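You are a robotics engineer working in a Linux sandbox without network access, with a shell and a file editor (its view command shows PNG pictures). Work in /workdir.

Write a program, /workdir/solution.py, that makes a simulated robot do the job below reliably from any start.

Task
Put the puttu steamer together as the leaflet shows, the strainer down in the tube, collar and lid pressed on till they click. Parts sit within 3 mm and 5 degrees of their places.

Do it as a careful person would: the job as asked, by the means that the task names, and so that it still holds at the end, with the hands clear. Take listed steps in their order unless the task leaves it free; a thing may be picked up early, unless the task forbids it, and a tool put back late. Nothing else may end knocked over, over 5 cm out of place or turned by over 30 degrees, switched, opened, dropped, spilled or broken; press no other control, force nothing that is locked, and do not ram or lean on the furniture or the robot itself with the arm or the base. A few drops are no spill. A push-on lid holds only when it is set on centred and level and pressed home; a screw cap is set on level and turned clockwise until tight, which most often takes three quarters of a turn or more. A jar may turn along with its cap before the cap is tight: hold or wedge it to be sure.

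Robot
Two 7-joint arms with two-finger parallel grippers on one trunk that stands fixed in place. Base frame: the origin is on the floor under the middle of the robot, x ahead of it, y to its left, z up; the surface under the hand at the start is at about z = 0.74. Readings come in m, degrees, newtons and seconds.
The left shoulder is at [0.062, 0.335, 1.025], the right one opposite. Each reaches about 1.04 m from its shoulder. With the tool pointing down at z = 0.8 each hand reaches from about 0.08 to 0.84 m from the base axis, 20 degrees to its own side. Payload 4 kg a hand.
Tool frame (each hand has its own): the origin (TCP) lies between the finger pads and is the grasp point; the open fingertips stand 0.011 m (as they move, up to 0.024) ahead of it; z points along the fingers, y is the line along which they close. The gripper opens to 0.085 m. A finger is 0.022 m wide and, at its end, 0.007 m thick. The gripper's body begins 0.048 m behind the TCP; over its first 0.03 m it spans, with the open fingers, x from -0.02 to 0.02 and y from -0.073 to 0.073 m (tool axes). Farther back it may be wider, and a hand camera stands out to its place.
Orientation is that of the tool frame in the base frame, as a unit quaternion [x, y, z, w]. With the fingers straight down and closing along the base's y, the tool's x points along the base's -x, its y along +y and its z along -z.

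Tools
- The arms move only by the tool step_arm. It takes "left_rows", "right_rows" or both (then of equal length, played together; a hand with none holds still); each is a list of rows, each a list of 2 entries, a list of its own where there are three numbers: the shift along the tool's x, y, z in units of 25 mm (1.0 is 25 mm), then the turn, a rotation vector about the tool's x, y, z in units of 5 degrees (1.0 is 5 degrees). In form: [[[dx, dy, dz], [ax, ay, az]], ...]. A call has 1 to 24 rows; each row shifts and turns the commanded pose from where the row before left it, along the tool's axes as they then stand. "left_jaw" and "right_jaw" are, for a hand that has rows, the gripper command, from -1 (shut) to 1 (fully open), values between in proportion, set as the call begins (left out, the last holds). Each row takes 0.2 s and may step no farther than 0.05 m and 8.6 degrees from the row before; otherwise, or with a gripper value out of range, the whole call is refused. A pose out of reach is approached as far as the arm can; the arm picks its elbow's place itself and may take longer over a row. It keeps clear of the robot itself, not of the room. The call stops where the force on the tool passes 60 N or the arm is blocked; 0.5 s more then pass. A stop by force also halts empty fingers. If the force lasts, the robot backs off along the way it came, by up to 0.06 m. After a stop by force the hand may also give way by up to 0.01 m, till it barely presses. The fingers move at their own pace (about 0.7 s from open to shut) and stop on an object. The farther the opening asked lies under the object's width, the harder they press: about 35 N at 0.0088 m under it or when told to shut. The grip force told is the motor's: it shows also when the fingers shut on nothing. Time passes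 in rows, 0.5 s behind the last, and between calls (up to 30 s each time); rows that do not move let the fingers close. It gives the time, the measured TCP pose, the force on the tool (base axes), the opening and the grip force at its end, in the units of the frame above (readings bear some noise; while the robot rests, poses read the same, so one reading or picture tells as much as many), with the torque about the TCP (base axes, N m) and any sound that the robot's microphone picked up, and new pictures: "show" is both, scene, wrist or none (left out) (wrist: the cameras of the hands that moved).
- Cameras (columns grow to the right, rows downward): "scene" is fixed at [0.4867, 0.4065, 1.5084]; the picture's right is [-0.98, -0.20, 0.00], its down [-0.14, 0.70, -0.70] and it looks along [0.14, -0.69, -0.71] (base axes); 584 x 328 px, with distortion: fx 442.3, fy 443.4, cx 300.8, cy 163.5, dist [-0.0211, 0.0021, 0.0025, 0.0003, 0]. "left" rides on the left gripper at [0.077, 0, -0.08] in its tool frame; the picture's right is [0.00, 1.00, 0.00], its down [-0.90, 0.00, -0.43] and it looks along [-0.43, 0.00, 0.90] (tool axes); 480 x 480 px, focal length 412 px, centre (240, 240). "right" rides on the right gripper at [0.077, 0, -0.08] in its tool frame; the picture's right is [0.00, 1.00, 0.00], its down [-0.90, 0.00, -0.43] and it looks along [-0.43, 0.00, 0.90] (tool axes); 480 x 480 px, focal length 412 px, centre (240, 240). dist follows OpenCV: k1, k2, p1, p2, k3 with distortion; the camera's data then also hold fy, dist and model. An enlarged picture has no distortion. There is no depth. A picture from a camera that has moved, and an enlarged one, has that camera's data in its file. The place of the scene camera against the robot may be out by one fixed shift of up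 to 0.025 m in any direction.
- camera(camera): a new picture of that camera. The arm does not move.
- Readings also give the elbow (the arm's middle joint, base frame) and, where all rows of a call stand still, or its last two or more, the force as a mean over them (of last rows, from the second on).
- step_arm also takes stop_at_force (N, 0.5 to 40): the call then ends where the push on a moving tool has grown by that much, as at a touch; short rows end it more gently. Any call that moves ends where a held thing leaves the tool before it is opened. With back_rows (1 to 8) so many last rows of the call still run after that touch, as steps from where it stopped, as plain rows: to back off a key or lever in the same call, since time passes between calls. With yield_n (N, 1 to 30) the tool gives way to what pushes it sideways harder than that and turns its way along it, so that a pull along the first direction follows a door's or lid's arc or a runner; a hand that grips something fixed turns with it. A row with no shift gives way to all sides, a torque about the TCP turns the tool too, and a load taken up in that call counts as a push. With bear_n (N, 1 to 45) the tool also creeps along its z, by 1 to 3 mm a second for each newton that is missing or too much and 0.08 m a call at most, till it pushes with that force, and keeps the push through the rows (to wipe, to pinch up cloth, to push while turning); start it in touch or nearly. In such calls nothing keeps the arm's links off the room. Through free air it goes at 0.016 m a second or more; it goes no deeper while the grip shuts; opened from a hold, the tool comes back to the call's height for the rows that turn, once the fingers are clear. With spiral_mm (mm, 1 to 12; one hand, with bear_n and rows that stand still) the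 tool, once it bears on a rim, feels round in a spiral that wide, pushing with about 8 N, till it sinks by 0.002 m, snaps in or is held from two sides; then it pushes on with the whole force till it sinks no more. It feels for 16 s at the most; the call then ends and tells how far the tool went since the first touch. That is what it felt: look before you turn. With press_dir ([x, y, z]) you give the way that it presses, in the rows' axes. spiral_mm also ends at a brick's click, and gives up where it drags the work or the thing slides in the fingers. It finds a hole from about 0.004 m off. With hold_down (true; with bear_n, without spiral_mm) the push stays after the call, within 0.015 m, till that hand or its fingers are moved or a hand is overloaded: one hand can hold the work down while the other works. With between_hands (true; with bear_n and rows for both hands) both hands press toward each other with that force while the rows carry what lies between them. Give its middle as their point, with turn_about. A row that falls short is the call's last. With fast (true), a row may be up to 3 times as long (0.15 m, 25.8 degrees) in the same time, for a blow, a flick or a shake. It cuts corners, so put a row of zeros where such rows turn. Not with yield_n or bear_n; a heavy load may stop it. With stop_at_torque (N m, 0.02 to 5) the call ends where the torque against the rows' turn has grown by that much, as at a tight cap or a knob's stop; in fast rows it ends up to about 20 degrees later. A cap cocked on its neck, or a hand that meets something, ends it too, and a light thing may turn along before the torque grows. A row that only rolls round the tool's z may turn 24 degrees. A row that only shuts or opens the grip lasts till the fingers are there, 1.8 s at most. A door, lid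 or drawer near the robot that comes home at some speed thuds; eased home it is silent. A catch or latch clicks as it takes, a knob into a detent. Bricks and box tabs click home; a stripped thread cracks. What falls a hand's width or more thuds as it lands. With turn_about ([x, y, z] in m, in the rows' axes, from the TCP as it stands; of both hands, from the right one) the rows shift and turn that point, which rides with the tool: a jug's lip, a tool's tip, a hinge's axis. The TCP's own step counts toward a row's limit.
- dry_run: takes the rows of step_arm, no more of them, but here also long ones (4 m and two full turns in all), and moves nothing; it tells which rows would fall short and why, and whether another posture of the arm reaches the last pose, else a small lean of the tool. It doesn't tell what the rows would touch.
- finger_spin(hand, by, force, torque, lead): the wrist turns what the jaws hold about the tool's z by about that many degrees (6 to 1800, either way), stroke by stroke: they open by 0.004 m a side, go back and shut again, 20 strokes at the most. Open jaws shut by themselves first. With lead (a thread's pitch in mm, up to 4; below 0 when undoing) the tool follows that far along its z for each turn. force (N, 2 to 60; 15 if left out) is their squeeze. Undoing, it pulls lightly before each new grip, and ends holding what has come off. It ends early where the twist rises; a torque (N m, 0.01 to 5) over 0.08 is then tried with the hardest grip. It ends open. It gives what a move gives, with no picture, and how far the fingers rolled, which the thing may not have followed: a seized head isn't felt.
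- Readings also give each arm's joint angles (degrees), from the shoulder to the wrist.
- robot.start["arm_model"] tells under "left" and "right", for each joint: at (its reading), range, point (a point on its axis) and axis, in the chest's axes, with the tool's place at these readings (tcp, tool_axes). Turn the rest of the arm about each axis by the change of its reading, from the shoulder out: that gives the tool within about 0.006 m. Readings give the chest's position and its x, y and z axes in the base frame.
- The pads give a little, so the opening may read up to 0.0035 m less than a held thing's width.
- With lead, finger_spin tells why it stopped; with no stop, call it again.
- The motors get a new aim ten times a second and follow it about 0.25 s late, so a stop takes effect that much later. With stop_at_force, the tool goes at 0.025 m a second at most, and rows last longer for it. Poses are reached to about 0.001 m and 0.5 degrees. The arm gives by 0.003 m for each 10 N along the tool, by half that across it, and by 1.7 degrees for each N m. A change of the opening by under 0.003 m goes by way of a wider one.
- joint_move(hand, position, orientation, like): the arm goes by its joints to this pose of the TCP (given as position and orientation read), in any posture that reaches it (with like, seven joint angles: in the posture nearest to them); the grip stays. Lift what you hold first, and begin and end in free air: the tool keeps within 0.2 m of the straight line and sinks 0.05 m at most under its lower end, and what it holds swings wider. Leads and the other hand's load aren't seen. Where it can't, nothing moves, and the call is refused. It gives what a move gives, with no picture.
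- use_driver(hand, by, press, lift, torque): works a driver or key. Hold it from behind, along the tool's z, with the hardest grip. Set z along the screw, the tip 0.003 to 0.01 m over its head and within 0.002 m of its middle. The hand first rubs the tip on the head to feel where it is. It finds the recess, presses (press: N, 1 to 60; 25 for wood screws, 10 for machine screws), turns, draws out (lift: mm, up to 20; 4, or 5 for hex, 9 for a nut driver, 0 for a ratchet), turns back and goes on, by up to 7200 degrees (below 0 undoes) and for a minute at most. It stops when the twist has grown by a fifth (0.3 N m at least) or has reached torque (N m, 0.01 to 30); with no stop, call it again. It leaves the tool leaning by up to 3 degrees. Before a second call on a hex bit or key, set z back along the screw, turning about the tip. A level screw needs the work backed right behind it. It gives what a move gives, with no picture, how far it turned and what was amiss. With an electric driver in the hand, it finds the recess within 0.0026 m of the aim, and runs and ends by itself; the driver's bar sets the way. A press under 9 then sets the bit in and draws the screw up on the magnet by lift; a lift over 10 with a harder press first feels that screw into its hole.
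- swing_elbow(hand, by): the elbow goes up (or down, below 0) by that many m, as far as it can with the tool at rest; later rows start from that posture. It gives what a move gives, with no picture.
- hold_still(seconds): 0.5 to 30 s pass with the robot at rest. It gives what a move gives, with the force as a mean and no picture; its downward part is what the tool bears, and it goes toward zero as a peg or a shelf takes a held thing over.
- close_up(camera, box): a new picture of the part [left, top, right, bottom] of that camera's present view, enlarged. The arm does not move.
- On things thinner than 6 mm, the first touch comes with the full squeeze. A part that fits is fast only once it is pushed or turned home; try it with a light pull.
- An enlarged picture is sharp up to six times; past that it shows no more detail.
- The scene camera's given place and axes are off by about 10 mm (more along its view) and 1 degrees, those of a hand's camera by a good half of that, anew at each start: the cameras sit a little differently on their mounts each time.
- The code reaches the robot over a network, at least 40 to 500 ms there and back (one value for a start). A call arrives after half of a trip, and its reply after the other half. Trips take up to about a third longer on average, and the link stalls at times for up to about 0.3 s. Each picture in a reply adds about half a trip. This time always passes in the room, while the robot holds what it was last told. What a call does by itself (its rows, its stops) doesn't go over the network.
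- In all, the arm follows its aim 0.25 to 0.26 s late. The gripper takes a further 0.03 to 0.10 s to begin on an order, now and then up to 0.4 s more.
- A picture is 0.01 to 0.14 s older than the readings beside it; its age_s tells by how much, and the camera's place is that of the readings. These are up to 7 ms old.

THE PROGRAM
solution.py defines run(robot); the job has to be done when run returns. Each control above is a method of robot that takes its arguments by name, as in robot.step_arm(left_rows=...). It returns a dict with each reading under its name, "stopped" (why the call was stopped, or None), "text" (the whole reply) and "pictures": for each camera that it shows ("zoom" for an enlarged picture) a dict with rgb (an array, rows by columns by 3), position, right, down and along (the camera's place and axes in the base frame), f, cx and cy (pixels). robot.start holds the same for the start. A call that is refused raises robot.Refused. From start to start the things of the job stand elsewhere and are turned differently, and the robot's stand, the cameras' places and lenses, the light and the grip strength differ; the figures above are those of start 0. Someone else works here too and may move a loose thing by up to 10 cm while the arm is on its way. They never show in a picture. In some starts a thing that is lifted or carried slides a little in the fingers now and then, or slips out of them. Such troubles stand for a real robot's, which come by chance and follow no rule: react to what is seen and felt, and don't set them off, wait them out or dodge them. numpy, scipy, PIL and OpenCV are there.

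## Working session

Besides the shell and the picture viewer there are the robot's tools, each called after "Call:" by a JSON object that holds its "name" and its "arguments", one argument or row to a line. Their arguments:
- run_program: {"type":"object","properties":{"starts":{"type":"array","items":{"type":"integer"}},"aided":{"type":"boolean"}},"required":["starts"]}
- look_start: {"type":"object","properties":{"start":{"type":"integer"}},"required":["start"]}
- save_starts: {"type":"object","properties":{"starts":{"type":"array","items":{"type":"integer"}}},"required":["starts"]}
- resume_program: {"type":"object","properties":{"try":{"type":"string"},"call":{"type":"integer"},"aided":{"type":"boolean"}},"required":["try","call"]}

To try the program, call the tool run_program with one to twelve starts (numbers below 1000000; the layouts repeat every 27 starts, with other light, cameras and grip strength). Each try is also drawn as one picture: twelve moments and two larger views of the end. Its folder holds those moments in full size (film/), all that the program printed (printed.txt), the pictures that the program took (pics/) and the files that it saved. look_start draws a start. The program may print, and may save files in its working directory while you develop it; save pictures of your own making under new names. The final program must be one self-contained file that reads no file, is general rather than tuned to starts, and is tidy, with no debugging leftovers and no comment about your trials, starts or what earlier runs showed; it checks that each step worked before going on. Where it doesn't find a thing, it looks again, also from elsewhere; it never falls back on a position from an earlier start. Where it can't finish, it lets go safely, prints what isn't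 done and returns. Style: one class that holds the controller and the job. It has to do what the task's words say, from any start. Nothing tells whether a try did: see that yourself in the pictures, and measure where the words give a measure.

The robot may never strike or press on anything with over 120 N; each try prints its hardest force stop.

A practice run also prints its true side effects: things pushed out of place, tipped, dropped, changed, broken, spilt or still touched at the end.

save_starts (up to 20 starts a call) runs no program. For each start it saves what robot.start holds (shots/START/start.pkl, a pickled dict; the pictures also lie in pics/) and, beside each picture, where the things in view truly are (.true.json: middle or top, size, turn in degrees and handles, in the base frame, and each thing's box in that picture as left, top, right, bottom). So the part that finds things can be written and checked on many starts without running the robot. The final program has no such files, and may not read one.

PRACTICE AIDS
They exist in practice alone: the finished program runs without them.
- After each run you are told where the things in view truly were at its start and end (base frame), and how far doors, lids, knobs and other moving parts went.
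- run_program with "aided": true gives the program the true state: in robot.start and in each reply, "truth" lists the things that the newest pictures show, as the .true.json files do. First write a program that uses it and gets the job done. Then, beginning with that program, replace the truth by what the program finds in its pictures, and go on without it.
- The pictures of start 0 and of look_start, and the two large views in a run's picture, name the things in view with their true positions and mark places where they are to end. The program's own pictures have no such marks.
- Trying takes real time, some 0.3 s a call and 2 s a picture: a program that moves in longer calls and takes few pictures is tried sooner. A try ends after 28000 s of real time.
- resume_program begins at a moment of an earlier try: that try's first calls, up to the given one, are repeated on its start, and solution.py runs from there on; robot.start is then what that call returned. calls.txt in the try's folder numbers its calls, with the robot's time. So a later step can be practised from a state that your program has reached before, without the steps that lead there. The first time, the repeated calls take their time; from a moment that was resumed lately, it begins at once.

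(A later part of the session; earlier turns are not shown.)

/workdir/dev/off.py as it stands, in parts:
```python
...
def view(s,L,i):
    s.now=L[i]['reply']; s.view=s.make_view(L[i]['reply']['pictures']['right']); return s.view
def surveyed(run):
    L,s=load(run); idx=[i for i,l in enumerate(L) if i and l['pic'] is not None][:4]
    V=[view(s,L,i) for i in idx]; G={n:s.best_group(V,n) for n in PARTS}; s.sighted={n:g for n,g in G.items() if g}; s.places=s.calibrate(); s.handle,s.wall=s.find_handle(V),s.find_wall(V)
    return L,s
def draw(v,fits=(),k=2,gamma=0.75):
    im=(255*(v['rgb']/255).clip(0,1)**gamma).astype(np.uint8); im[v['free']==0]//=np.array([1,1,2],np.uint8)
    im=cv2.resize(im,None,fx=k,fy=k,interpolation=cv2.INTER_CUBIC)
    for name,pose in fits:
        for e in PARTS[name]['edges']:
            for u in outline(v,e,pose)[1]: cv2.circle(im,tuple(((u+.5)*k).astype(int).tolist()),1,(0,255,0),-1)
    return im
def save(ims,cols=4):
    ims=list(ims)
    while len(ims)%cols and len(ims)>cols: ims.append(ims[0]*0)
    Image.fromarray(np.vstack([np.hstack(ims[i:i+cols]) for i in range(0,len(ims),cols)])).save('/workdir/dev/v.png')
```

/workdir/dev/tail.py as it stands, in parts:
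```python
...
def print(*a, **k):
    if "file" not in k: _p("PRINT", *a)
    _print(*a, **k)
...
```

```bash
cd /workdir; sed -n 330,700p core.py
```

```text
    def hand(self):
        """The hand's pose; the camera's place includes the arm's sag, which the plain reading lacks."""
        if self.view:
            return self.view["hand"]
        return self.now["right_position"] + self.sag, Rotation.from_quat(self.now["right_orientation"]).as_matrix()

    def move(self, *goals, step=0.04, look=True, **options):
        """Goes through the goals on straight lines; returns whether a touch that was asked for ended the move."""
        rows = rows_along(straight_path(self.hand(), goals, step)) + [STILL] * (2 if look else 0)
        for first in range(0, len(rows), 24):
            show = "wrist" if look and first + 24 >= len(rows) else "none"
            stopped = self.call("step_arm", right_rows=rows[first:first + 24], show=show, **options)
            if stopped and "left the tool" in stopped and not self.held:
                return self.move(*goals, step=step, look=look, **options)
            if stopped and "stop_at_force" not in options:
                raise Setback(f"the arm was {stopped}")
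            if stopped:
                return True
        return False

    def shift(self, by, **options):
        position, axes = self.hand()
        return self.move((position + by, axes), **options)

    def set_fingers(self, opening, look=False):
        self.call("step_arm", right_rows=[STILL] * 3, right_jaw=jaw_for(opening), show="wrist" if look else "none")

    def upward_force(self):
        self.call("hold_still", seconds=2.5)
        return self.now["right_mean force"][2]

    def look(self):
        if not self.view:
            self.call("step_arm", right_rows=[STILL], show="wrist")
        return self.view

    # ---- planning ----

    def forward(self, angles):
        rotation, shift, pivots, hinges = LEVEL, np.zeros(3), np.empty((7, 3)), np.empty((7, 3))
        for i, angle in enumerate(np.radians(angles - self.model_angles)):
            pivots[i], hinges[i] = rotation @ self.pivots[i] + shift, rotation @ self.hinges[i]
            rotation = rotation @ turn(self.hinges[i] * angle)
            shift = pivots[i] - rotation @ self.pivots[i]
        return rotation @ self.model_pose[0] + shift, rotation @ self.model_pose[1], pivots, hinges

    def rehearse(self, poses, angles):
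        """Follows the poses as the arm would; gives the least spare angle, or none if it fails or meets the wall."""
        spare, angles = np.inf, np.array(angles, float)
        for position, axes in poses:
            for _ in range(10):
                p, a, pivots, hinges = self.forward(angles)
                error = np.r_[position - p, 0.3 * cv2.Rodrigues(axes @ a.T)[0].ravel()]
                if error @ error < 1e-6:
                    break
                jacobian = np.r_[np.cross(hinges, p - pivots).T, 0.3 * hinges.T]
                angles = angles + np.degrees(jacobian.T @ np.linalg.solve(jacobian @ jacobian.T + 1e-4 * np.eye(6), error))
            else:
                return 0
            if pivots[2:6, 1].min() < self.wall + 0.075:
                return 0
            spare = min(spare, (angles - self.limits[:, 0]).min(), (self.limits[:, 1] - angles).min(),
                        angles[3] - 12, abs(angles[5]) - 10)
        return spare

    def obstacles(self, without=None):
        """Upright cylinders (x, y, radius, bottom, top) that cover the things on the counter."""
        things = [(*foot[:2], radius, foot[2], foot[2] + top) for name, foot in self.places.items() if name != without
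                  for radius, top in PARTS[name]["body"]]
        for out, height in zip(np.linspace(0.08, 0.172, 10), np.linspace(0.071, 0.092, 10)):
            x, y, z = self.places["pot"] + self.handle * out + height * UP
            things.append((x, y, 0.012, z - 0.013, z + 0.008))
        return np.array(things)

    def clearance(self, poses, balls, things):
        """The least gap between the balls, which ride with the hand through the poses, and the things or the wall."""
        positions, axes = np.array([p for p, _ in poses]), np.array([a for _, a in poses])
        centres = positions[:, None] + balls[:, :3] @ axes.transpose(0, 2, 1)
        side = np.linalg.norm(centres[:, :, None, :2] - things[:, :2], axis=3) - things[:, 2]
        over = np.maximum(centres[:, :, None, 2] - things[:, 4], things[:, 3] - centres[:, :, None, 2])
        gaps = np.where((side > 0) & (over > 0), np.hypot(side, over), np.maximum(side, over)).min(2)
        return (np.minimum(gaps, centres[..., 1] - self.wall) - balls[:, 3]).min()

    def route(self, goal, opening):
        """Waypoints to the goal that keep the arm, the hand and its load clear of everything, or None."""
        start, things, balls = self.hand(), self.obstacles(without=self.held), hand_balls(opening)
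        if self.held:
            balls = np.r_[balls, part_balls(self.held, self.in_hand)]
        at_ends = min(self.clearance([pose], balls, things) for pose in (start, goal)) - 0.002
        halfway = ((start[0] + goal[0]) / 2, turn(turn_between(start[1], goal[1]) / 2) @ start[1])
        ahead = turn(-np.radians(heading_of(goal[1])) * UP) @ goal[1]
        detours = [halfway, ((halfway[0] + MIDDLE) / 2, halfway[1]), (MIDDLE, ahead)]
        levels = max(start[0][2], goal[0][2]) + np.arange(0, 0.25, 0.04)
        upright = sorted(product((1, 0.6, 0.3), repeat=2), key=sum, reverse=True)
        for gap, z, (lift, drop), (place, axes) in product((0.025, 0.01), levels, upright, detours):
            waypoints = [(start[0] + lift * (z - start[0][2]) * UP, start[1]), (np.r_[place[:2], z], axes),
                         (goal[0] + drop * (z - goal[0][2]) * UP, goal[1]), goal]
            if (self.clearance(straight_path(start, waypoints, 0.015), balls, things) > min(gap, at_ends)
                    and self.rehearse(straight_path(start, waypoints, 0.05), self.now["right_joint angles"]) > 3):
                return waypoints
        return None

    def travel(self, goal, opening=None):
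        """Goes to the goal round all obstacles and sets the fingers on the way."""
        widest = max(self.now["right_width"], opening or 0)
        waypoints = self.route(goal, widest)
        if waypoints is None:
            self.call("swing_elbow", hand="right", by=0.15)
            waypoints = self.route(goal, widest)
        if waypoints is None:
            raise Setback("the arm has no free way")
        self.move(*waypoints, **({} if opening is None else {"right_jaw": jaw_for(opening)}))

    def ease(self, poses):
        """The least spare angle, up to 15 degrees, with which the arm gets from its easy posture through the poses."""
        return min(self.rehearse(straight_path((MIDDLE, hand_axes(0, 15)), poses, 0.08), EASY_POSTURE), 15)

    def seat_of(self, name):
        return self.places["pot"] + PARTS[name]["seat"] * UP

    def mouth_of(self, name):
        base = PARTS[name]["on"]
        return self.seat_of(base) + height_of(base) * UP

    def stand_off(self, name, axes):
        """Where the held part's foot waits so that the camera sees the whole mouth past it."""
        camera = grasp_pose(name, 0.06 * UP, axes)[0] + axes @ CAMERA_PLACE
        ray = axes @ CAMERA_AXES @ (0, -0.3, 1)
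        return self.mouth_of(name) + 0.06 * UP - camera + ray * camera[2] / ray[2]

    def best_heading(self, lean, way_for):
        """The heading at the pot that is easiest on the arm for the poses that way_for(axes) gives, and its ease."""
        outward = self.places["pot"] - self.pivots[1]
        best = (-np.inf, 0)
        for heading in np.degrees(np.arctan2(outward[1], outward[0])) + np.array([0, -25, 25, -50, 50, -75, 75]):
            way = way_for(hand_axes(heading, lean))
            if best[0] < 15 and self.clearance(way, hand_balls(FULL_OPENING)[:6], self.obstacles()) > 0.005:
                best = max(best, (self.ease(way), heading), key=lambda option: option[0])
        return best

    def plan(self, name):
        """Picks the hand's axes and way in for taking the part, and its heading for setting it in with the same lean."""
        part, foot = PARTS[name], self.places[name]
        things, options = self.obstacles(without=name), []
        for lean in range(0, part["leans"] + 1, 5):
            set_ease, set_heading = self.best_heading(lean, lambda axes: [
                grasp_pose(name, place, axes) for place in (self.stand_off(name, axes), self.mouth_of(name), self.seat_of(name))])
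            for heading in range(-135, 136, 15) if set_ease > 3 else ():
                position, axes = grasp_pose(name, foot, hand_axes(heading, lean))
                for slant in {0, lean, lean + 20}:
                    back = -hand_axes(heading, slant)[:, 2]
                    way = straight_path((position + 0.085 * back, axes), [(position, axes)], 0.01)
                    gap = self.clearance(way, hand_balls(part["opening"]), things)
                    load_gap = self.clearance(way[:-1], part_balls(name, (axes.T @ (foot - position), axes.T)), things)
                    merit = 1500 * min(gap, 0.02) + 500 * min(load_gap, 0.01) + 2 * set_ease
                    merit -= 20 * abs(lean - 10) / part["leans"] + 0.04 * abs(heading) + 0.1 * slant
                    if gap > 0.001 and load_gap > -0.003:
                        options.append((merit, [way[0], way[-1]], (axes, back, set_heading)))
        best = (-np.inf, None)
        for merit, way, choice in sorted(options, key=lambda option: -option[0]):
            ease = self.ease(way) if merit + 30 > best[0] else 0
            if ease > 3 and merit + 2 * ease > best[0]:
                best = (merit + 2 * ease, choice)
        if best[1] is None:
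            raise Setback(f"there is no safe way to take the {name}")
        return best[1]

    # ---- seeing ----

    def make_view(self, picture):
        rgb = picture["rgb"].astype(np.float32)
        brightness = rgb.sum(2)
        neutral = np.median(rgb[brightness <= np.median(brightness)], 0).clip(1)
        rgb *= neutral.mean() / neutral
        axes = Rotation.from_matrix(np.column_stack([picture[key] for key in ("right", "down", "along")])).as_matrix()
        tool_axes = axes @ CAMERA_AXES.T
        view = dict(told=(np.array(picture["position"]), axes), f=picture["f"], rgb=rgb,
                    centre=np.array([picture["cx"], picture["cy"]]) - 0.5,
                    hand=(picture["position"] - tool_axes @ CAMERA_PLACE, tool_axes),
                    grey=cv2.GaussianBlur(16 * np.sqrt(rgb.mean(2)), (0, 0), 0.7),
                    red=cv2.GaussianBlur(rgb[..., 0] - rgb[..., 1:].max(2), (0, 0), 0.7),
                    free=np.pad(np.ones(np.subtract(brightness.shape, 8), np.uint8), 4))
        self.correct(view)
        half, tip = self.now["right_width"] / 2, fingertip(self.now["right_width"]) + 0.002
        finger = np.array([(0.013, half - 0.002, tip), (0.013, half + 0.010, tip), (0.013, half - 0.002, -0.05),
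                           (0.020, half + 0.030, -0.03), (0.020, half + 0.030, -0.05)])
        for side in (-1, 1):
            blank_out(view, np.r_[finger * (1, side, 1), finger * (-1, side, 1)] @ tool_axes.T + view["hand"][0])
        return view

    def correct(self, view):
        place, axes = view["told"]
        view["place"], view["axes"] = place + axes @ self.mount_error[:3], axes @ turn(self.mount_error[3:])

    def level_of(self, name):
        return self.seat_of(name)[2] if name in self.done else self.counter

    def best_group(self, views, name):
        """The sightings of the part, one a view, that agree best on a place."""
        seen = [sightings(view, name, self.level_of(name), view["place"] + 0.4 * view["axes"][:, 2], 0.32) for view in views]
        groups = [[next(iter(near)) for near in ([f for f in fits if np.linalg.norm(f["pose"][0] - seed["pose"][0]) < 0.025]
                                                 for fits in seen) if near] for fits in seen for seed in fits]
        return max(groups, key=lambda group: sum(f["merits"].sum() - 1 for f in group), default=[])

    def calibrate(self):
        """Finds the camera's mounting error and the counter's height with which all sightings agree; returns the places."""
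        groups = list(self.sighted.values())
        start = np.r_[np.zeros(6), 0.74, np.ravel([np.mean([f["pose"][0][:2] for f in group], 0) for group in groups])]
        prior = 20 / np.r_[[0.005] * 3, [0.008] * 3, 0.001, [1.0] * 2 * len(groups)] ** 2
        x = np.r_[self.mount_error, self.counter, start[7:]]
        for softness in (8, 4, 2, 1, 1, 0.7, 0.7):
            matrix, vector = np.diag(prior), prior * (start - x)
            for i, group in enumerate(groups):
                for found in group:
                    view = found["view"]
                    self.correct(view)
                    distance, change, points = misfit(view, found["traced"], (np.r_[x[7 + 2 * i:9 + 2 * i], x[6]], LEVEL))
                    jacobian = np.zeros((len(distance), len(x)))
                    jacobian[:, :3] = -change @ view["axes"]
                    jacobian[:, 3:6] = -np.cross(points - view["place"], change) @ view["axes"]
                    jacobian[:, 6], jacobian[:, 7 + 2 * i:9 + 2 * i] = change[:, 2], change[:, :2]
                    weighted = jacobian.T / (1 + (distance / softness) ** 2)
                    matrix, vector = matrix + weighted @ jacobian, vector + weighted @ distance
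            x += np.linalg.solve(matrix, vector)
            self.mount_error, self.counter = x[:6].copy(), x[6]
        self.correct(self.view)
        return {name: np.r_[x[7 + 2 * i:9 + 2 * i], x[6]] for i, name in enumerate(self.sighted)}

    def find_handle(self, views):
        """The direction of the pot's handle, from its two long edges."""
        angle = np.radians(np.arange(0, 360, 0.5))
        way = np.column_stack([np.cos(angle), np.sin(angle), 0 * angle])[:, None]
        spine = self.places["pot"] + way * np.linspace(0.085, 0.172, 24)[:, None] + np.outer(np.linspace(0.072, 0.092, 24), UP)
        score = 0
        for view in views:
            for side in (-0.01, 0.01):
                pixels = project(view, spine + side * np.cross(UP, way))
                normals = (pixels[:, -1:] - pixels[:, :1])[..., ::-1] * (1, -1)
                normals /= np.linalg.norm(normals, axis=2, keepdims=True)
                score += (edge_merit(view["grey"], pixels, normals, 0) * (sample(view["free"], pixels) > 0)).mean(1)
        return way[np.argmax(score), 0]

    def find_wall(self, views):
        """The y of the bright wall that ends the dark counter on the right."""
        ys = np.arange(-0.35, -0.75, -0.002)
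        x, y = np.meshgrid(np.arange(0.35, 0.8, 0.005), ys)
        strips = []
        for view in views:
            pixels = project(view, np.dstack([x, y, np.full_like(x, self.counter)]))
            strips.append(np.ma.array(sample(view["grey"], pixels), mask=sample(view["free"], pixels) == 0))
        profile = np.ma.median(np.ma.hstack(strips), 1).filled(np.inf)
        return ys[np.argmax(np.r_[profile[:-1] > 1.25 * np.median(profile[:30]), True])] + 0.012

    def get_ready(self):
        """Takes the left hand out of the way and turns the right one round, away from the wall."""
        left = np.array(self.now["left_position"]), Rotation.from_quat(self.now["left_orientation"]).as_matrix()
        if left[0][1] < 0.3:
            self.call("step_arm", left_rows=rows_along(straight_path(left, [(np.array([0.48, 0.36, 1.08]), left[1])], 0.04)))
        way, inward, ahead = -np.sign(self.now["right_joint angles"][6]), MIDDLE - (0.04, 0, 0.02), hand_axes(0, 15)
        heading = heading_of(self.hand()[1])
        self.move((inward, hand_axes(heading + 25 * way, 0)), (inward, hand_axes(heading + 100 * way, 0)), (MIDDLE, ahead), look=False)
        self.call("joint_move", hand="right", position=MIDDLE.tolist(),
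                  orientation=Rotation.from_matrix(ahead).as_quat().tolist(), like=EASY_POSTURE)

    def survey(self):
        """Finds all parts, the handle and the wall, and calibrates the camera on the way."""
        views = []
        for lookouts in (LOOKOUTS, MORE_LOOKOUTS):
            for position, heading, lean in lookouts:
                self.move((np.array(position), hand_axes(heading, lean)))
                views.append(self.look())
            groups = {name: self.best_group(views, name) for name in PARTS}
            if all(groups.values()):
                break
        if not groups["pot"]:
            raise Setback("the pot was not found")
        self.sighted = {name: group for name, group in groups.items() if group}
        self.places = self.calibrate()
        self.handle, self.wall = self.find_handle(views), self.find_wall(views)

    def clear_view(self, name):
        """The present picture without what the load and the taller things hide of the part."""
        view = dict(self.look())
        if self.held:
            foot, axes = self.held_pose()
            for radius, top in PARTS[self.held]["body"]:
                blank_out(view, circles([(radius + 0.002, 0), (radius + 0.002, top)], 24).reshape(-1, 3) @ axes.T + foot)
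        above = self.level_of(name) + height_of(name)
        for x, y, radius, bottom, top in self.obstacles(without=name):
            points = circles([(radius, max(bottom, above)), (radius, top)], 16).reshape(-1, 3) + (x, y, 0)
            if top > above + 0.01 and ((points - view["place"]) @ view["axes"][:, 2]).min() > 0.01:
                blank_out(view, points)
        return view

    def put_at(self, name, place):
        """Notes the part's place; what is already put together moves as one."""
        stack = ["pot"] + self.done
        for other in stack if name in stack else [name]:
            self.places[other] = np.r_[place[:2], self.level_of(other)]

    def locate(self, name):
        """Updates the part's place from the present picture; returns how far it was off, or infinity if it is not seen."""
        guess = self.places[name]
        seen = sightings(self.clear_view(name), name, self.level_of(name), guess, 0.13)
        seen = [f for f in seen if np.linalg.norm((f["pose"][0] - guess)[:2]) < 0.003] or seen
        if not seen:
            return np.inf
        found = seen[0]
        if name not in ["pot"] + self.done:
            stayed = np.linalg.norm((found["pose"][0] - guess)[:2]) < 0.006
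            self.sighted[name] = (self.sighted[name] if stayed else []) + [found]
            self.calibrate()
            found = fit(found["view"], name, found["pose"])
        self.put_at(name, found["pose"][0])
        return np.linalg.norm((self.places[name] - guess)[:2])

    def search(self, name):
        """Looks for the part from the lookouts till two of them agree on its place."""
        hanging = np.linalg.norm(self.in_hand[0]) if self.held else 0
        lowest = self.obstacles(without=self.held)[:, 4].max() + hanging + 0.06
        views, group = [], []
        for (x, y, z), heading, lean in LOOKOUTS + MORE_LOOKOUTS:
            goal = (np.array([x, y, max(z, lowest)]), hand_axes(heading, lean))
            if len(group) < 2 and self.route(goal, FULL_OPENING):
                self.travel(goal, None if self.held else FULL_OPENING)
                views.append(self.clear_view(name))
                group = self.best_group(views, name)
        if not group:
            raise Setback(f"the {name} was not found")
        self.put_at(name, np.mean([f["pose"][0] for f in group], 0))
        if name in ["pot"] + self.done:
            self.handle = self.find_handle(views)
        else:
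            self.sighted[name] = group

    def held_pose(self):
        position, axes = self.hand()
        return position + axes @ self.in_hand[0], axes @ self.in_hand[1]

    def hold_at(self, pose):
        position, axes = self.hand()
        self.in_hand = axes.T @ (pose[0] - position), axes.T @ pose[1]

    def check_hold(self):
        """Measures anew how the held part sits in the fingers; rings within its outline mimic a lower part, so higher fits win."""
        view, (foot, axes) = self.look(), self.held_pose()
        grip, hinge = foot + axes[:, 2] * (PARTS[self.held]["tips"] + 0.005), self.hand()[1][:, 1]
        fits = []
        for slide, swing in product((0, 0.006, -0.006, 0.012), (0, -0.1, 0.1)):
            guess = grip + turn(hinge * swing) @ (foot - grip) - slide * UP, turn(hinge * swing) @ axes
            fits.append(fit(view, self.held, guess, rise=0.005, tilt=0.05))
            if fits[0]["merits"][0] > 0.7 and abs(fits[0]["pose"][0][2] - foot[2]) < 0.002:
                break
        fits = [f for f in fits if f["merits"][0] > 0.55]
        if fits:
            self.hold_at(max(fits, key=lambda f: f["merits"].sum() + 25 * min(f["pose"][0][2] - foot[2], 0))["pose"])

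    def inspect(self, name):
        """How far the part's top is from its place on the steamer, and its tilt; None if it is not seen there."""
        if name == "strainer":
            self.locate("tube")
        view, seat, mouth = self.look(), self.seat_of(name), self.mouth_of(name)
        if name == "strainer":
            fits = [fit(view, name, (seat, LEVEL), rise=1e-4, tilt=0.05)]
            fits = [f for f in fits if f["merits"][1] > 0.55]
        else:
            guesses = [seat] + [place for level in (seat[2], mouth[2]) for place in ring_places(view, name, level, seat, 0.03, 2)]
            fits = [fit(view, name, (guess, LEVEL), off=0.006, rise=0.005, tilt=0.1) for guess in guesses]
            fits = [f for f in fits if f["merits"][0] > 0.55 and f["merits"][1] > 0.4]
        if not fits:
```

```bash
cd /workdir; sed -n 700,1100p core.py; cat dev/tail.py; cat dev/exp4.py; cat dev/off.py
```

```text
        if not fits:
            return None
        foot, axes = max(fits, key=lambda f: f["merits"].sum())["pose"]
        self.places[name] = foot + (axes[:, 2] - UP) * height_of(name)
        return self.places[name] - seat, 0 if name == "strainer" else tilt_of(axes)

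    # ---- the job ----

    def hand_pose_for(self, foot, heading=None):
        """The hand's pose that has the held part upright with its foot there."""
        axes, axis = self.hand()[1], self.held_pose()[1][:, 2]
        axes = turn(np.cross(axis, UP)) @ axes
        if heading is not None:
            axes = turn(np.radians(heading - heading_of(axes)) * UP) @ axes
        return foot - axes @ self.in_hand[0], axes

    def reach_for(self, name, axes, back):
        """Brings the open fingers round the part, looking on the way; returns whether it stayed where it was."""
        part = PARTS[name]
        near = 0.008 + (height_of(name) - part["tips"]) * back[2] + 0.6 * part["width"] * np.hypot(*back[:2])
        self.travel(grasp_pose(name, self.places[name] + 0.085 * back, axes), part["opening"])
        off = self.locate(name)
        if off == np.inf:
            self.search(name)
        for out in (near + 0.004, near, near):
            goal = grasp_pose(name, self.places[name] + out * back, axes)
            if off < 0.008 and abs((goal[0] - self.hand()[0]) @ axes[:, 1]) + 0.2 * np.linalg.norm(goal[0] - self.hand()[0]) > 0.002:
                self.move(goal)
                off = self.locate(name)
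        if off > 0.008:
            return False
        touched = self.move(grasp_pose(name, self.places[name], axes), step=0.004, stop_at_force=4)
        if touched or 0.005 < self.locate(name) < np.inf:
            self.shift(0.05 * back)
            return False
        return True

    def grip(self, name):
        """Shuts the fingers; returns whether they hold the part."""
        self.set_fingers(0)
        if abs(self.now["right_width"] - PARTS[name]["width"]) > 0.004:
            self.set_fingers(PARTS[name]["opening"])
            return False
        self.held = name
        self.hold_at((self.places[name], LEVEL))
        return True

    def take(self, name):
        """Picks the part up from the counter; returns the heading for setting it in."""
        for _ in range(4):
            axes, back, set_heading = self.plan(name)
            if self.reach_for(name, axes, back):
                self.free_spot = self.places[name]
                gripped = self.grip(name)
                self.shift(0.05 * back, step=0.015)
                if gripped:
                    self.check_hold()
                    return set_heading
        raise Setback(f"the {name} could not be taken")

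    def find_mouth(self, name, heading):
        """Carries the part to where the camera sees the mouth that it goes into, and measures both."""
        base = PARTS[name]["on"]
        for _ in range(4):
            axes = self.hand_pose_for(0, heading)[1]
            self.travel(self.hand_pose_for(self.stand_off(name, axes), heading))
            self.check_hold()
            off = self.locate(base)
            if off < 0.015:
                return
            if off == np.inf:
                self.search(base)
        raise Setback(f"the {base} is not to be seen")

    def centre_over(self, point):
        """Brings the held part's foot over the point; corrections are halved, as part of each miss is chance."""
        self.move(self.hand_pose_for(point + 0.015 * UP), step=0.02)
        self.check_hold()
        for share in (0.7, 0.5, 0.5):
            foot = self.held_pose()[0]
            self.move(self.hand_pose_for(np.r_[(foot + share * (point - foot))[:2], point[2] + 0.004]), step=0.01)
            self.check_hold()
            if np.linalg.norm((self.held_pose()[0] - point)[:2]) < 0.001:
                break

    def lower_in(self, name):
        """Lowers the held part and, once it has entered, pushes it on; returns how far short of its seat it ends."""
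        mouth, seat, clicks = self.mouth_of(name), self.seat_of(name), PARTS[name]["clicks"]
        touched = self.shift((seat[2] - 0.008 - self.held_pose()[0][2]) * UP, step=0.003, stop_at_force=3)
        self.check_hold()
        level = self.held_pose()[0][2]
        if not touched:
            return np.inf
        if level < mouth[2] - 0.0025 and (self.clicks < 1 if clicks else level > seat[2] + 0.003):
            self.shift(-0.024 * UP, step=0.0011, stop_at_force=14 if clicks else 9)
            self.check_hold()
        return self.held_pose()[0][2] - seat[2]

    def set_in(self, name, heading):
        """Brings the held part onto its seat; where it catches on the rim, it tries again, later a little to the side."""
        self.clicks = 0
        for side in [0, 0] + [0.0016 * turn(angle * UP)[0] for angle in np.radians([0, 180, 60, 240, 120, 300])]:
            self.find_mouth(name, heading)
            mouth = self.mouth_of(name)
            self.centre_over(mouth + side)
            if -0.004 < self.lower_in(name) < 0.007:
                self.let_go()
                return
            self.shift((mouth[2] + 0.015 - self.held_pose()[0][2]) * UP, step=0.01)
        raise Setback(f"the {name} does not go in")

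    def let_go(self):
        part, self.held = PARTS[self.held], None
        self.set_fingers(part["width"] + min(0.012, 0.4 * part["width"]))
        self.shift(0.045 * UP, step=0.015)

    def put_down(self):
        """Stands what the hand holds on the counter, where it was taken from."""
        if self.held:
            self.places[self.held] = self.free_spot
            self.travel(self.hand_pose_for(self.free_spot + 0.04 * UP))
            self.check_hold()
            self.move(self.hand_pose_for(self.free_spot - 0.008 * UP), step=0.003, stop_at_force=3)
            self.let_go()

    def hover(self, name, foot):
        """Brings the open fingers above the part whose foot is there, on the steamer; returns the hand's axes."""
        def above(axes):
            return grasp_pose(name, foot + 0.06 * UP, axes)
        axes = hand_axes(self.best_heading(10, lambda axes: [above(axes)])[1], 10)
        self.travel(above(axes), PARTS[name]["opening"])
        return axes

    def grip_on_steamer(self, name):
        foot = self.places[name]
        if self.move(grasp_pose(name, foot, self.hover(name, foot)), step=0.004, stop_at_force=4) or not self.grip(name):
            self.shift(0.05 * UP, step=0.015)
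            raise Setback(f"the {name} could not be gripped on the steamer")

    def press_on(self, name, force):
        """Presses on the part's top with the fingertips."""
        top, span = self.seat_of(name) + height_of(name) * UP, PARTS[name]["span"]
        axes = hand_axes(self.best_heading(5, lambda axes: [touch_pose(top + 0.035 * UP, axes, span)])[1], 5)
        self.travel(touch_pose(top + 0.035 * UP, axes, span), span)
        if self.move(touch_pose(top - 0.006 * UP, axes, span), step=0.003, stop_at_force=3):
            self.shift(-0.026 * UP, step=0.0012, stop_at_force=force)
        self.shift(0.045 * UP, step=0.015)
        self.hover(name, self.seat_of(name))

    def holds_fast(self, name):
        """Tries the part with a light pull: if it is fast, the weight of what carries it comes on the hand."""
        unloaded = self.upward_force()
        self.grip_on_steamer(name)
        self.clicks = 0
        self.shift(0.004 * UP, step=0.001, look=False)
        weight = unloaded - self.upward_force()
        self.shift(-0.009 * UP, step=0.001, stop_at_force=2)
        self.let_go()
        return weight > 1.2

    def make_fast(self, name):
        """Checks that the part sits in its place and has clicked if it should; presses on it till it has."""
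        clicks = PARTS[name]["clicks"]
        for presses, force in enumerate([20, 26, 32, 0] if clicks else [8, 0]):
            seen = self.inspect(name)
            if seen is None:
                raise Setback(f"the {name} is not seen on the steamer")
            aside, above, tilt = np.linalg.norm(seen[0][:2]), seen[0][2], seen[1]
            if aside < 0.006 and above < 0.003 and tilt < 4:
                if not clicks or self.clicks > 0 or presses and self.holds_fast(name):
                    return
            if not force or aside > 0.008:
                break
            self.press_on(name, force)
        self.grip_on_steamer(name)
        self.shift((self.mouth_of(name)[2] + 0.02 - self.places[name][2]) * UP, step=0.005)
        raise Setback(f"the {name} is not home")

    def is_on_steamer(self, name):
        """After a setback, frees the hand and finds the part again, on the steamer or else on the counter."""
        self.put_down()
        self.hover(name, self.seat_of(name))
        if self.inspect(name):
            return True
        self.places.pop(name, None)
        return False

    def put_in_place(self, name):
        for attempt in range(ATTEMPTS):
            try:
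                if attempt == 0 or not self.is_on_steamer(name):
                    if name not in self.places:
                        self.search(name)
                    self.set_in(name, self.take(name))
                self.make_fast(name)
                self.done.append(name)
                self.put_at(name, self.places["tube" if name == "strainer" else name])
                return
            except Setback as setback:
                print(setback)
        raise Setback(f"giving up on the {name}")

    def withdraw(self):
        if self.places:
            self.travel((MIDDLE + (-0.04, 0, 0.03), hand_axes(0, 15)))

    def assemble(self):
        try:
            self.get_ready()
            self.survey()
            for name in STEPS:
                self.put_in_place(name)
        except Setback as setback:
            print(setback)
        for last_step in (self.put_down, self.withdraw):
            try:
                last_step()
            except Setback as setback:
                print(setback)
        if self.done != STEPS:
            print("not done:", ", ".join(STEPS[len(self.done):]))


def run(robot):
    SteamerAssembler(robot).assemble()


# ======== development logging (not part of the final program) ========
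import pickle as _pickle, time as _time, traceback as _tb, functools as _ft
_LOG, _TRUE, _OUT = [], {}, open("dev.txt", "w")
_KEYS = {"steamer pot": "pot", "steamer tube": "tube", "strainer": "strainer", "rubber collar": "collar", "steamer lid": "lid"}
np.set_printoptions(precision=1, suppress=True, linewidth=200)
def _p(*a):
    print(*a, file=_OUT, flush=True)
def _truth(r):
    for t in r.get("truth") or []:
        for k, n in _KEYS.items():
            if t["name"].endswith(k): _TRUE[n] = dict(t, t=r.get("t"))
def _cmp(name, pose):
    t = _TRUE.get(name)
    s = f"foot {pose[0] * 1000} tilt {tilt_of(pose[1]):.1f}"
    if not t: return s
    c = np.array(t["centre"], float)
    if name == "pot": c -= Rotation.from_euler("z", t["yaw"], degrees=True).apply([0.018, 0.0385, 0])
    return s + f" | err {(pose[0] + pose[1][:, 2] * height_of(name) / 2 - c) * 1000} tt {t['tilt']}"
_STD = ("t", "stopped", "text", "pictures", "truth", "chest position", "chest axes", "right joints allow a turn about the tool's z of", "left joints allow a turn about the tool's z of")
class _Spy:
    def __init__(s, robot): s._r = robot; s.start = robot.start; s.Refused = robot.Refused; s.n = 0; _truth(robot.start); _LOG.append(dict(tag="start", reply=dict(robot.start), truth=dict(_TRUE), pic=robot.start["pictures"].get("right")))
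    def __getattr__(s, name):
        def f(**k):
            r = getattr(s._r, name)(**k); s.n += 1; _truth(r)
            _LOG.append(dict(tag=f"{name[:4]}", args=k, reply=dict(r), truth=dict(_TRUE), pic=next(iter(r["pictures"].values()), None)))
            kk = " ".join(f"{a.replace('right_', '').replace('stop_at_force', 'saf')}={len(b) if a.endswith('rows') else np.round(b, 2).tolist() if isinstance(b, (list, float)) else b}" for a, b in k.items() if a not in ("hand", "show", "like", "orientation"))
            extra = [l[:150] for l in r["text"].split("\n") if l and not l.startswith(("left_", "right_", "t:", "chest", "truth", "right joints allow", "left joints allow", "stops so far", "stopped"))]
            if "right_position" in r:
                st = r["stopped"] or ""
                st = "touch" + st[14:17] if "changed by as much" in st else st[:170]
                _p(f"[{s.n}] t={r['t']} {name.replace('step_arm', '')} {kk} p={np.array(r['right_position']) * 1000} F={np.array(r['right_force'])} w={r['right_width'] * 1000:.1f}", "STOP " + st if st else "", *extra)
            return r
        return f
def _wrap(name, after):
    if not hasattr(SteamerAssembler, name): return
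    g = getattr(SteamerAssembler, name)
    def h(self, *a, **k):
        t0 = _time.process_time(); r = g(self, *a, **k)
        _p("    ", name, after(self, r, *a), f"({_time.process_time() - t0:.1f}s)" if _time.process_time() - t0 > 1 else ""); return r
    setattr(SteamerAssembler, name, h)
_last = {}
_fit0 = fit
def fit(*a, **k):
    r = _fit0(*a, **k); _last[r["name"]] = r; return r
_wrap("survey", lambda s, r: f"mount {s.mount_error[:3] * 1000} {np.degrees(s.mount_error[3:]).round(2).tolist()} counter {s.counter:.4f} wall {s.wall:.3f} handle {np.degrees(np.arctan2(s.handle[1], s.handle[0])):.0f}\n" + "\n".join(f"        {n} " + _cmp(n, (p, LEVEL)) for n, p in s.places.items()))
_wrap("plan", lambda s, r, n, *a: f"{n} heading {heading_of(r[0]):.0f} lean {180 - tilt_of(r[0]):.0f} slant {np.degrees(np.arccos(r[1][2])):.0f} set {r[2]:.0f}")
_wrap("locate", lambda s, r, n, *a: f"{n} None" if r == np.inf else f"{n} off {r * 1000:.1f} " + _cmp(n, (s.places[n], LEVEL)))
_m = lambda n: f" m {(_last[n]['merits'] * 100).astype(int)} sh {(_last[n]['shown'] * 100).astype(int)}"
_wrap("check_hold", lambda s, r, *a: f"{s.in_hand[0] * 1000} " + _cmp(s.held, s.held_pose()) + _m(s.held))
_wrap("travel", lambda s, r, *a: f"q={np.round(s.now['right_joint angles'])} elbow y {s.now['right_elbow'][1]}")
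_wrap("inspect", lambda s, r, n: f"{n} " + ("None" if r is None else f"d={r[0] * 1000} tilt {r[1]:.1f} " + _cmp(n, (s.places[n], LEVEL))) + f" clicks {s.clicks}" + _m(n))
_wrap("lower_in", lambda s, r, n: f"{n} short {r * 1000:.1f}")
_wrap("press_on", lambda s, r, n, f: f"{n} force {f}")
_wrap("holds_fast", lambda s, r, n: f"{n} {r}")
_wrap("upward_force", lambda s, r: f"{r}")
_wrap("route", lambda s, r, *a: "None" if r is None else " ".join(str(np.round(w[0] * 1000).astype(int)) for w in r))
_wrap("search", lambda s, r, n: f"{n} " + _cmp(n, (s.places[n], LEVEL)))
_print = print
def print(*a, **k):
    if "file" not in k: _p("PRINT", *a)
    _print(*a, **k)
_self = []
_wrap("get_ready", lambda s, r: _self.append(s))
#EXTRA#
_run0 = run
def run(robot):
    try:
        _run0(_Spy(robot))
    except Exception:
        _p(_tb.format_exc()); print(_tb.format_exc()[-200:])

    finally:
        _p("END", {n: (t["centre"], t["tilt"]) for n, t in _TRUE.items()})
        _pickle.dump(_LOG, open("log.pkl", "wb"))
def _assemble(s):
    s.get_ready(); s.survey()
    rng = np.random.default_rng(int(s.places["pot"][0] * 1e5))
    for name, h, tilt in (("lid", 0.16, 70), ("collar", 0.14, 75), ("strainer", 0.05, 18), ("tube", 0.04, 26)):
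        try:
            s.take(name)
            foot = s.places[name] + h * UP
            foot[:2] += 0.25 * (np.array([0.48, -0.28]) - foot[:2])
            for _ in range(10):
                p, a = s.hand_pose_for(foot)
                d = rng.uniform(0, 6.28)
                goal = (p, turn(np.radians(tilt) * np.array([np.cos(d), np.sin(d), 0])) @ a)
                if s.ease([goal]) > 8 and s.route(goal, 0.085): break
            s.travel(goal)
            s.held = None; s.set_fingers(0.085); s.places.pop(name); s.shift(0.05 * UP)
        except Setback as e:
            print(e); s.held = None
    _p("LOOK")
    for (x, y, z), heading, lean in LOOKOUTS + MORE_LOOKOUTS:
        s.travel((np.array([x, y, z]), hand_axes(heading, lean)), 0.085); s.look()
    _p("CLOSE")
    for name in STEPS:
        c = np.array(_TRUE[name]["centre"]); c[2] = 0.88
        try: s.travel((c - (0.02, 0, 0), hand_axes(rng.uniform(-60, 60), 12)), 0.085); s.look(); _p("CLOSEUP", name)
        except Setback as e: print(e)
SteamerAssembler.assemble = _assemble
import sys,pickle,importlib.util,numpy as np,cv2
from PIL import Image
sys.path.insert(0,'/workdir')
import core
from core import *
np.set_printoptions(precision=2,suppress=True,linewidth=170)
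class Rb: pass
def load(run):
    L=pickle.load(open(f'/workdir/runs/{run}/log.pkl','rb')); r=Rb(); r.start=L[0]['reply']; s=SteamerAssembler(r)
    return L,s
def view(s,L,i):
    s.now=L[i]['reply']; s.view=s.make_view(L[i]['reply']['pictures']['right']); return s.view
def surveyed(run):
    L,s=load(run); idx=[i for i,l in enumerate(L) if i and l['pic'] is not None][:4]
    V=[view(s,L,i) for i in idx]; G={n:s.best_group(V,n) for n in PARTS}; s.sighted={n:g for n,g in G.items() if g}; s.places=s.calibrate(); s.handle,s.wall=s.find_handle(V),s.find_wall(V)
    return L,s
def draw(v,fits=(),k=2,gamma=0.75):
    im=(255*(v['rgb']/255).clip(0,1)**gamma).astype(np.uint8); im[v['free']==0]//=np.array([1,1,2],np.uint8)
    im=cv2.resize(im,None,fx=k,fy=k,interpolation=cv2.INTER_CUBIC)
    for name,pose in fits:
        for e in PARTS[name]['edges']:
            for u in outline(v,e,pose)[1]: cv2.circle(im,tuple(((u+.5)*k).astype(int).tolist()),1,(0,255,0),-1)
    return im
def save(ims,cols=4):
    ims=list(ims)
    while len(ims)%cols and len(ims)>cols: ims.append(ims[0]*0)
    Image.fromarray(np.vstack([np.hstack(ims[i:i+cols]) for i in range(0,len(ims),cols)])).save('/workdir/dev/v.png')
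```

```bash
cd /workdir/dev; cat t12.py; for r in 017_start41 017_start42 017_start53 017_start29; do echo == $r; grep -n -A40 LOOK ../runs/$r/dev.txt | grep -E "LOOK|CLOSE|END|^[0-9]+-\[" | cut -c1-150 | head -30; done; cat ../shots/0/*/000_right.true.json 2>/dev/null | head -c 2500; ls ../shots/0 ../shots/0/pics
```

```text
from off import *
import re
def events(run):
    ev=[];n=0
    for l in open(f'/workdir/runs/{run}/dev.txt'):
        m=re.match(r'\[(\d+)\]',l)
        if m: n=int(m.group(1))
        w=l.split()
        if w[:1]==['plan']: cur=w[1]
        if w[:1]==['locate']: ev.append((n,'loc',w[1]))
        if w[:1]==['check_hold']: ev.append((n,'hold',cur))
    return ev
def true_foot(L,i,name):
    t=L[i]['truth'][name]; c=np.array(t['centre'],float)
    if name=='pot': c-=Rotation.from_euler('z',t['yaw'],degrees=True).apply([0.018,0.0385,0])
    return c-UP*height_of(name)/2
if __name__=='__main__':
  for run in sys.argv[1:]:
    L,s=load(run); idx=[i for i,l in enumerate(L) if i and l['pic'] is not None][:4]
    V=[view(s,L,i) for i in idx]; G={n:s.best_group(V,n) for n in PARTS}; s.calibrate(list(G.values())); s.handle,s.wall=s.find_handle(V),s.find_wall(V)
    pr=lambda tag: print(run,tag,s.mount_error[:3]*1000,np.degrees(s.mount_error[3:]),round(s.counter*1000,1))
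    pr('survey')
    ev=events(run); first_hold={}
    for n,k,name in ev:
        if k=='hold': first_hold.setdefault(name,n)
    for part in STEPS:
        for n,k,name in ev:
            if k=='loc' and name==part and n<first_hold.get(part,0):
                view(s,L,n); g=s.places[name].copy(); tf=true_foot(L,n,name)
                if np.linalg.norm(tf-g)>0.008: continue
                f=sightings(s.clear_view(name),name,s.counter,g,0.02)
                if not f: print(n,name,'none'); continue
                f=f[0]; G[name].append(f); s.calibrate(list(G.values()))
                s.correct(f['view']); f2=fit(f['view'],name,f['pose'])
                print('  ',n,name,'err before',(f['pose'][0]-tf)*1000,'after',(f2['pose'][0]-tf)*1000,'group',(s.places[name]-tf)*1000)
        pr(part); s.places.pop(part)
        G[part]=G[part]
== 017_start41
99:LOOK
101-[44] t=137.4  rows=15 jaw=1.0 p=[ 498.8 -281.  1101. ] F=[-0.1  0.3  0.4] w=85.1 
104-[45] t=141.0  rows=12 jaw=1.0 p=[ 560.7  -80.3 1101.5] F=[-0.8 -0.3  0.3] w=85.1 
107-[46] t=145.3  rows=16 jaw=1.0 p=[ 640.1 -300.5 1080.8] F=[ 0.3 -0.7 -0.3] w=85.1 
110-[47] t=148.8  rows=12 jaw=1.0 p=[ 449.6 -150.2 1082.1] F=[0.1 0.8 0.2] w=85.1 
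113-[48] t=152.3  rows=12 jaw=1.0 p=[ 419.3 -329.8 1101. ] F=[-0.1 -0.3  0.3] w=85.1 
116-[49] t=155.8  rows=12 jaw=1.0 p=[ 438.7  -20.9 1100.6] F=[-0.1 -0.2  0. ] w=85.1 
119-[50] t=159.4  rows=12 jaw=1.0 p=[ 680.8 -139.6 1101.9] F=[-0.1  0.4  0.4] w=85.1 
122-[51] t=162.9  rows=12 jaw=1.0 p=[ 550.5 -360.3 1100.6] F=[ 0.5 -0.9 -0.3] w=85.1 
124-CLOSE
126-[52] t=166.3  rows=11 jaw=1.0 p=[ 602.5 -301.9  881.5] F=[ 0.3 -0.2  0.3] w=85.1 
128-CLOSEUP collar
130-[53] t=169.8  rows=12 jaw=1.0 p=[599.    8.4 882.1] F=[-0.4 -1.2 -0.3] w=85.1 
132-CLOSEUP tube
134-[54] t=173.3  rows=12 jaw=1.0 p=[ 449.5 -174.1  881.6] F=[ 0.4 -0.4 -0.2] w=85.1 
136-CLOSEUP strainer
138-[55] t=177.0  rows=12 jaw=1.0 p=[ 578.2 -345.2  882.4] F=[-0.3  0.  -0.7] w=85.1 STOP stopped in row 10 (right hand): the arm was blocked (upper a
== 017_start42
92:LOOK
94-[43] t=118.5  rows=12 jaw=1.0 p=[ 498.  -277.9 1098.6] F=[-0.7 -0.2  0.1] w=85.3 
97-[44] t=121.7  rows=12 jaw=1.0 p=[ 558.   -83.8 1104.3] F=[-0.8 -0.5  0.6] w=85.3 
100-[45] t=125.8  rows=16 jaw=1.0 p=[ 637.7 -298.4 1081.8] F=[-0.3 -0.3  0.6] w=85.3 
103-[46] t=129.0  rows=12 jaw=1.0 p=[ 449.5 -150.  1082.9] F=[ 0.4 -0.4 -0.3] w=85.3 
106-[47] t=132.3  rows=12 jaw=1.0 p=[ 418.  -329.1 1097. ] F=[ 0.4 -0.1  0. ] w=85.3 
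109-[48] t=135.6  rows=12 jaw=1.0 p=[ 445.1  -22.8 1102.1] F=[ 0.5  0.2 -0.2] w=85.3 
112-[49] t=138.8  rows=12 jaw=1.0 p=[ 674.1 -140.8 1103.7] F=[-1.  -0.7 -0.2] w=85.3 
115-[50] t=142.1  rows=12 jaw=1.0 p=[ 547.1 -357.3 1101.9] F=[-0.2  0.2 -0.1] w=85.3 
117-CLOSE
119-[51] t=154.2 swing_elbow by=0.15 p=[ 547.3 -357.3 1101.6] F=[-0.2 -0.5  0.3] w=85.3  right hand out of reach, approached as far as the arm can: ro
123-[52] t=167.7  rows=19 jaw=1.0 p=[623.5  12.7 878. ] F=[ 0.1 -0.1  0.6] w=85.3 
125-CLOSEUP tube
127-[53] t=170.6  rows=10 jaw=1.0 p=[390.6  46.  886.4] F=[ 0.  -0.9  0.1] w=85.3 
129-CLOSEUP strainer
131-[54] t=180.6 swing_elbow by=0.15 p=[390.7  46.2 886.6] F=[-0.2  0.2  0.3] w=85.3  right hand out of reach, approached as far as the arm can: row 1
== 017_start53
115:LOOK
117-[43] t=170.9  rows=12 jaw=1.0 p=[ 499.8 -279.2 1100.8] F=[-0.4 -0.1 -0.5] w=85.5 
120-[44] t=174.1  rows=12 jaw=1.0 p=[ 559.2  -80.8 1101.6] F=[-0.5  0.4  0.1] w=85.5 
123-[45] t=178.0  rows=16 jaw=1.0 p=[ 642.1 -299.5 1082.1] F=[-0.8 -0.6  0.9] w=85.5 
126-[46] t=181.2  rows=12 jaw=1.0 p=[ 450.6 -149.  1081.5] F=[ 0.3  0.1 -0.6] w=85.5 
129-[47] t=184.4  rows=12 jaw=1.0 p=[ 420.3 -330.5 1100.4] F=[-0.6  1.1 -0.2] w=85.5 
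132-[48] t=187.6  rows=12 jaw=1.0 p=[ 441.4  -19.4 1100.7] F=[-0.5  0.1  0.2] w=85.5 
135-[49] t=190.8  rows=12 jaw=1.0 p=[ 681.8 -138.2 1100.5] F=[-0.2  0.6 -0.1] w=85.5 
138-[50] t=194.0  rows=12 jaw=1.0 p=[ 548.6 -359.5 1102.7] F=[ 0.  -0.7 -0.4] w=85.5 
140-CLOSE
142-[51] t=198.6  rows=19 jaw=1.0 p=[401.4 -57.7 879.9] F=[0.  1.  0.2] w=85.5 
144-CLOSEUP collar
146-[52] t=201.4  rows=10 jaw=1.0 p=[526.2  24.8 880.6] F=[ 0.2 -0.2  0.5] w=85.5 
148-CLOSEUP tube
150-[53] t=204.3  rows=10 jaw=1.0 p=[397.8 -58.8 880.8] F=[-0.7  0.4  0. ] w=85.5 
152-CLOSEUP strainer
154-[54] t=208.0  rows=14 jaw=1.0 p=[ 539.5 -339.6  881.9] F=[0.4 0.2 0.3] w=85.5 
== 017_start29
88:LOOK
90-[41] t=114.5  rows=13 jaw=1.0 p=[ 500.4 -280.8 1101.4] F=[ 0.9 -0.5  0.8] w=85.3 
93-[42] t=117.7  rows=12 jaw=1.0 p=[ 559.7  -78.2 1101.1] F=[-0.4 -0.8 -0.2] w=85.3 
96-[43] t=121.8  rows=16 jaw=1.0 p=[ 640.7 -299.7 1082.6] F=[0.1 0.1 0.9] w=85.3 
99-[44] t=125.1  rows=12 jaw=1.0 p=[ 449.4 -149.6 1081.2] F=[-0.3  0.1  0.4] w=85.3 
102-[45] t=128.4  rows=12 jaw=1.0 p=[ 420.8 -329.8 1099.9] F=[-0.1  0.7 -0.2] w=85.3 
105-[46] t=131.7  rows=12 jaw=1.0 p=[ 439.1  -17.6 1102. ] F=[-0.4  0.8 -0.2] w=85.3 
108-[47] t=135.0  rows=12 jaw=1.0 p=[ 679.5 -139.6 1100.9] F=[-0.6  0.5 -0.1] w=85.3 
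111-[48] t=138.3  rows=12 jaw=1.0 p=[ 549.8 -359.3 1102.2] F=[-0.3  1.   0.2] w=85.3 
113-CLOSE
115-[49] t=149.3 swing_elbow by=0.15 p=[ 549.7 -359.7 1101.8] F=[ 1.3  0.1 -0.5] w=85.3  right hand out of reach, approached as far as the arm can: ro
119-[50] t=160.8  rows=17 jaw=1.0 p=[578.6 -62.2 880.1] F=[-0.6  0.2  0.2] w=85.3 
121-CLOSEUP tube
123-[51] t=164.8  rows=16 jaw=1.0 p=[ 526.6 -118.3  882.5] F=[0.2 0.7 0.3] w=85.3 
125-CLOSEUP strainer
127-[52] t=174.5 swing_elbow by=0.15 p=[ 526.5 -118.2  882.5] F=[ 0.2 -0.4  0.2] w=85.3  right hand out of reach, approached as far as the arm can: ro
{"time_s": 0.0, "things": [{"name": "round-bellied steamer pot", "centre": [0.662, -0.197, 0.795], "size": [0.186, 0.227, 0.11], "yaw": -96.0, "tilt": 0, "foot_top_z": [0.74, 0.85], "box": [289, 204, 480, 426]}, {"name": "steamer tube", "centre": [0.701, -0.034, 0.817], "size": [0.058, 0.058, 0.155], "yaw": 52.0, "tilt": 0, "foot_top_z": [0.74, 0.895]}, {"name": "long-stemmed strainer", "centre": [0.553, -0.022, 0.801], "size": [0.05, 0.05, 0.122], "yaw": 170.0, "tilt": 0, "foot_top_z": [0.74, 0.862]}, {"name": "red rubber collar", "centre": [0.609, -0.411, 0.752], "size": [0.078, 0.078, 0.024], "yaw": 132.0, "tilt": 0, "foot_top_z": [0.74, 0.764], "box": [137, 216, 218, 291]}, {"name": "black-knobbed steamer lid", "centre": [0.777, -0.36, 0.759], "size": [0.066, 0.066, 0.039], "yaw": 12.0, "tilt": 0, "foot_top_z": [0.74, 0.779], "box": [205, 351, 258, 403]}, {"name": "brass ball stem", "centre": [0.624, 0.068, 0.779], "size": [0.044, 0.043, 0.079], "yaw": 90.0, "tilt": 0, "foot_top_z": [0.74, 0.819]}, {"name": "flat brass ring", "centre": [0.604, 0.158, 0.747], "size": [0.056, 0.056, 0.014], "yaw": -90.0, "tilt": 0, "foot_top_z": [0.74, 0.754]}, {"name": "tall vase stem", "centre":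 [0.644, 0.248, 0.785], "size": [0.037, 0.036, 0.09], "yaw": 90.0, "tilt": 0, "foot_top_z": [0.74, 0.83]}, {"name": "pointed brass finial", "centre": [0.579, 0.343, 0.772], "size": [0.031, 0.031, 0.064], "yaw": 90.0, "tilt": 0, "foot_top_z": [0.74, 0.804]}]}../shots/0:
pics
start.pkl

../shots/0/pics:
000_left.json
000_left.png
000_left.true.json
000_right.json
000_right.png
000_right.true.json
000_scene.json
000_scene.png
000_scene.true.json
```

```bash
cd /workdir/dev; cat > t17.py <<'EOT'
from off import *
L,s=surveyed('017_start41')
ims=[draw(view(s,L,i),k=1) for i in (44,45,46,47,52,53,54,55) if L[i]['pic'] is not None]
save(ims,4)
print({n:(t['centre'],t['tilt'],t['yaw']) for n,t in L[-1]['truth'].items()})
EOT
python3 t17.py
```

```text
{'pot': ([0.719, -0.188, 0.795], 0, -94.0), 'tube': ([0.618, 0.009, 0.769], 90, 101.0), 'strainer': ([0.469, -0.174, 0.756], 99, -43.0), 'collar': ([0.624, -0.302, 0.752], 180, -173.0), 'lid': ([0.622, -0.381, 0.76], 133, -127.0)}
```

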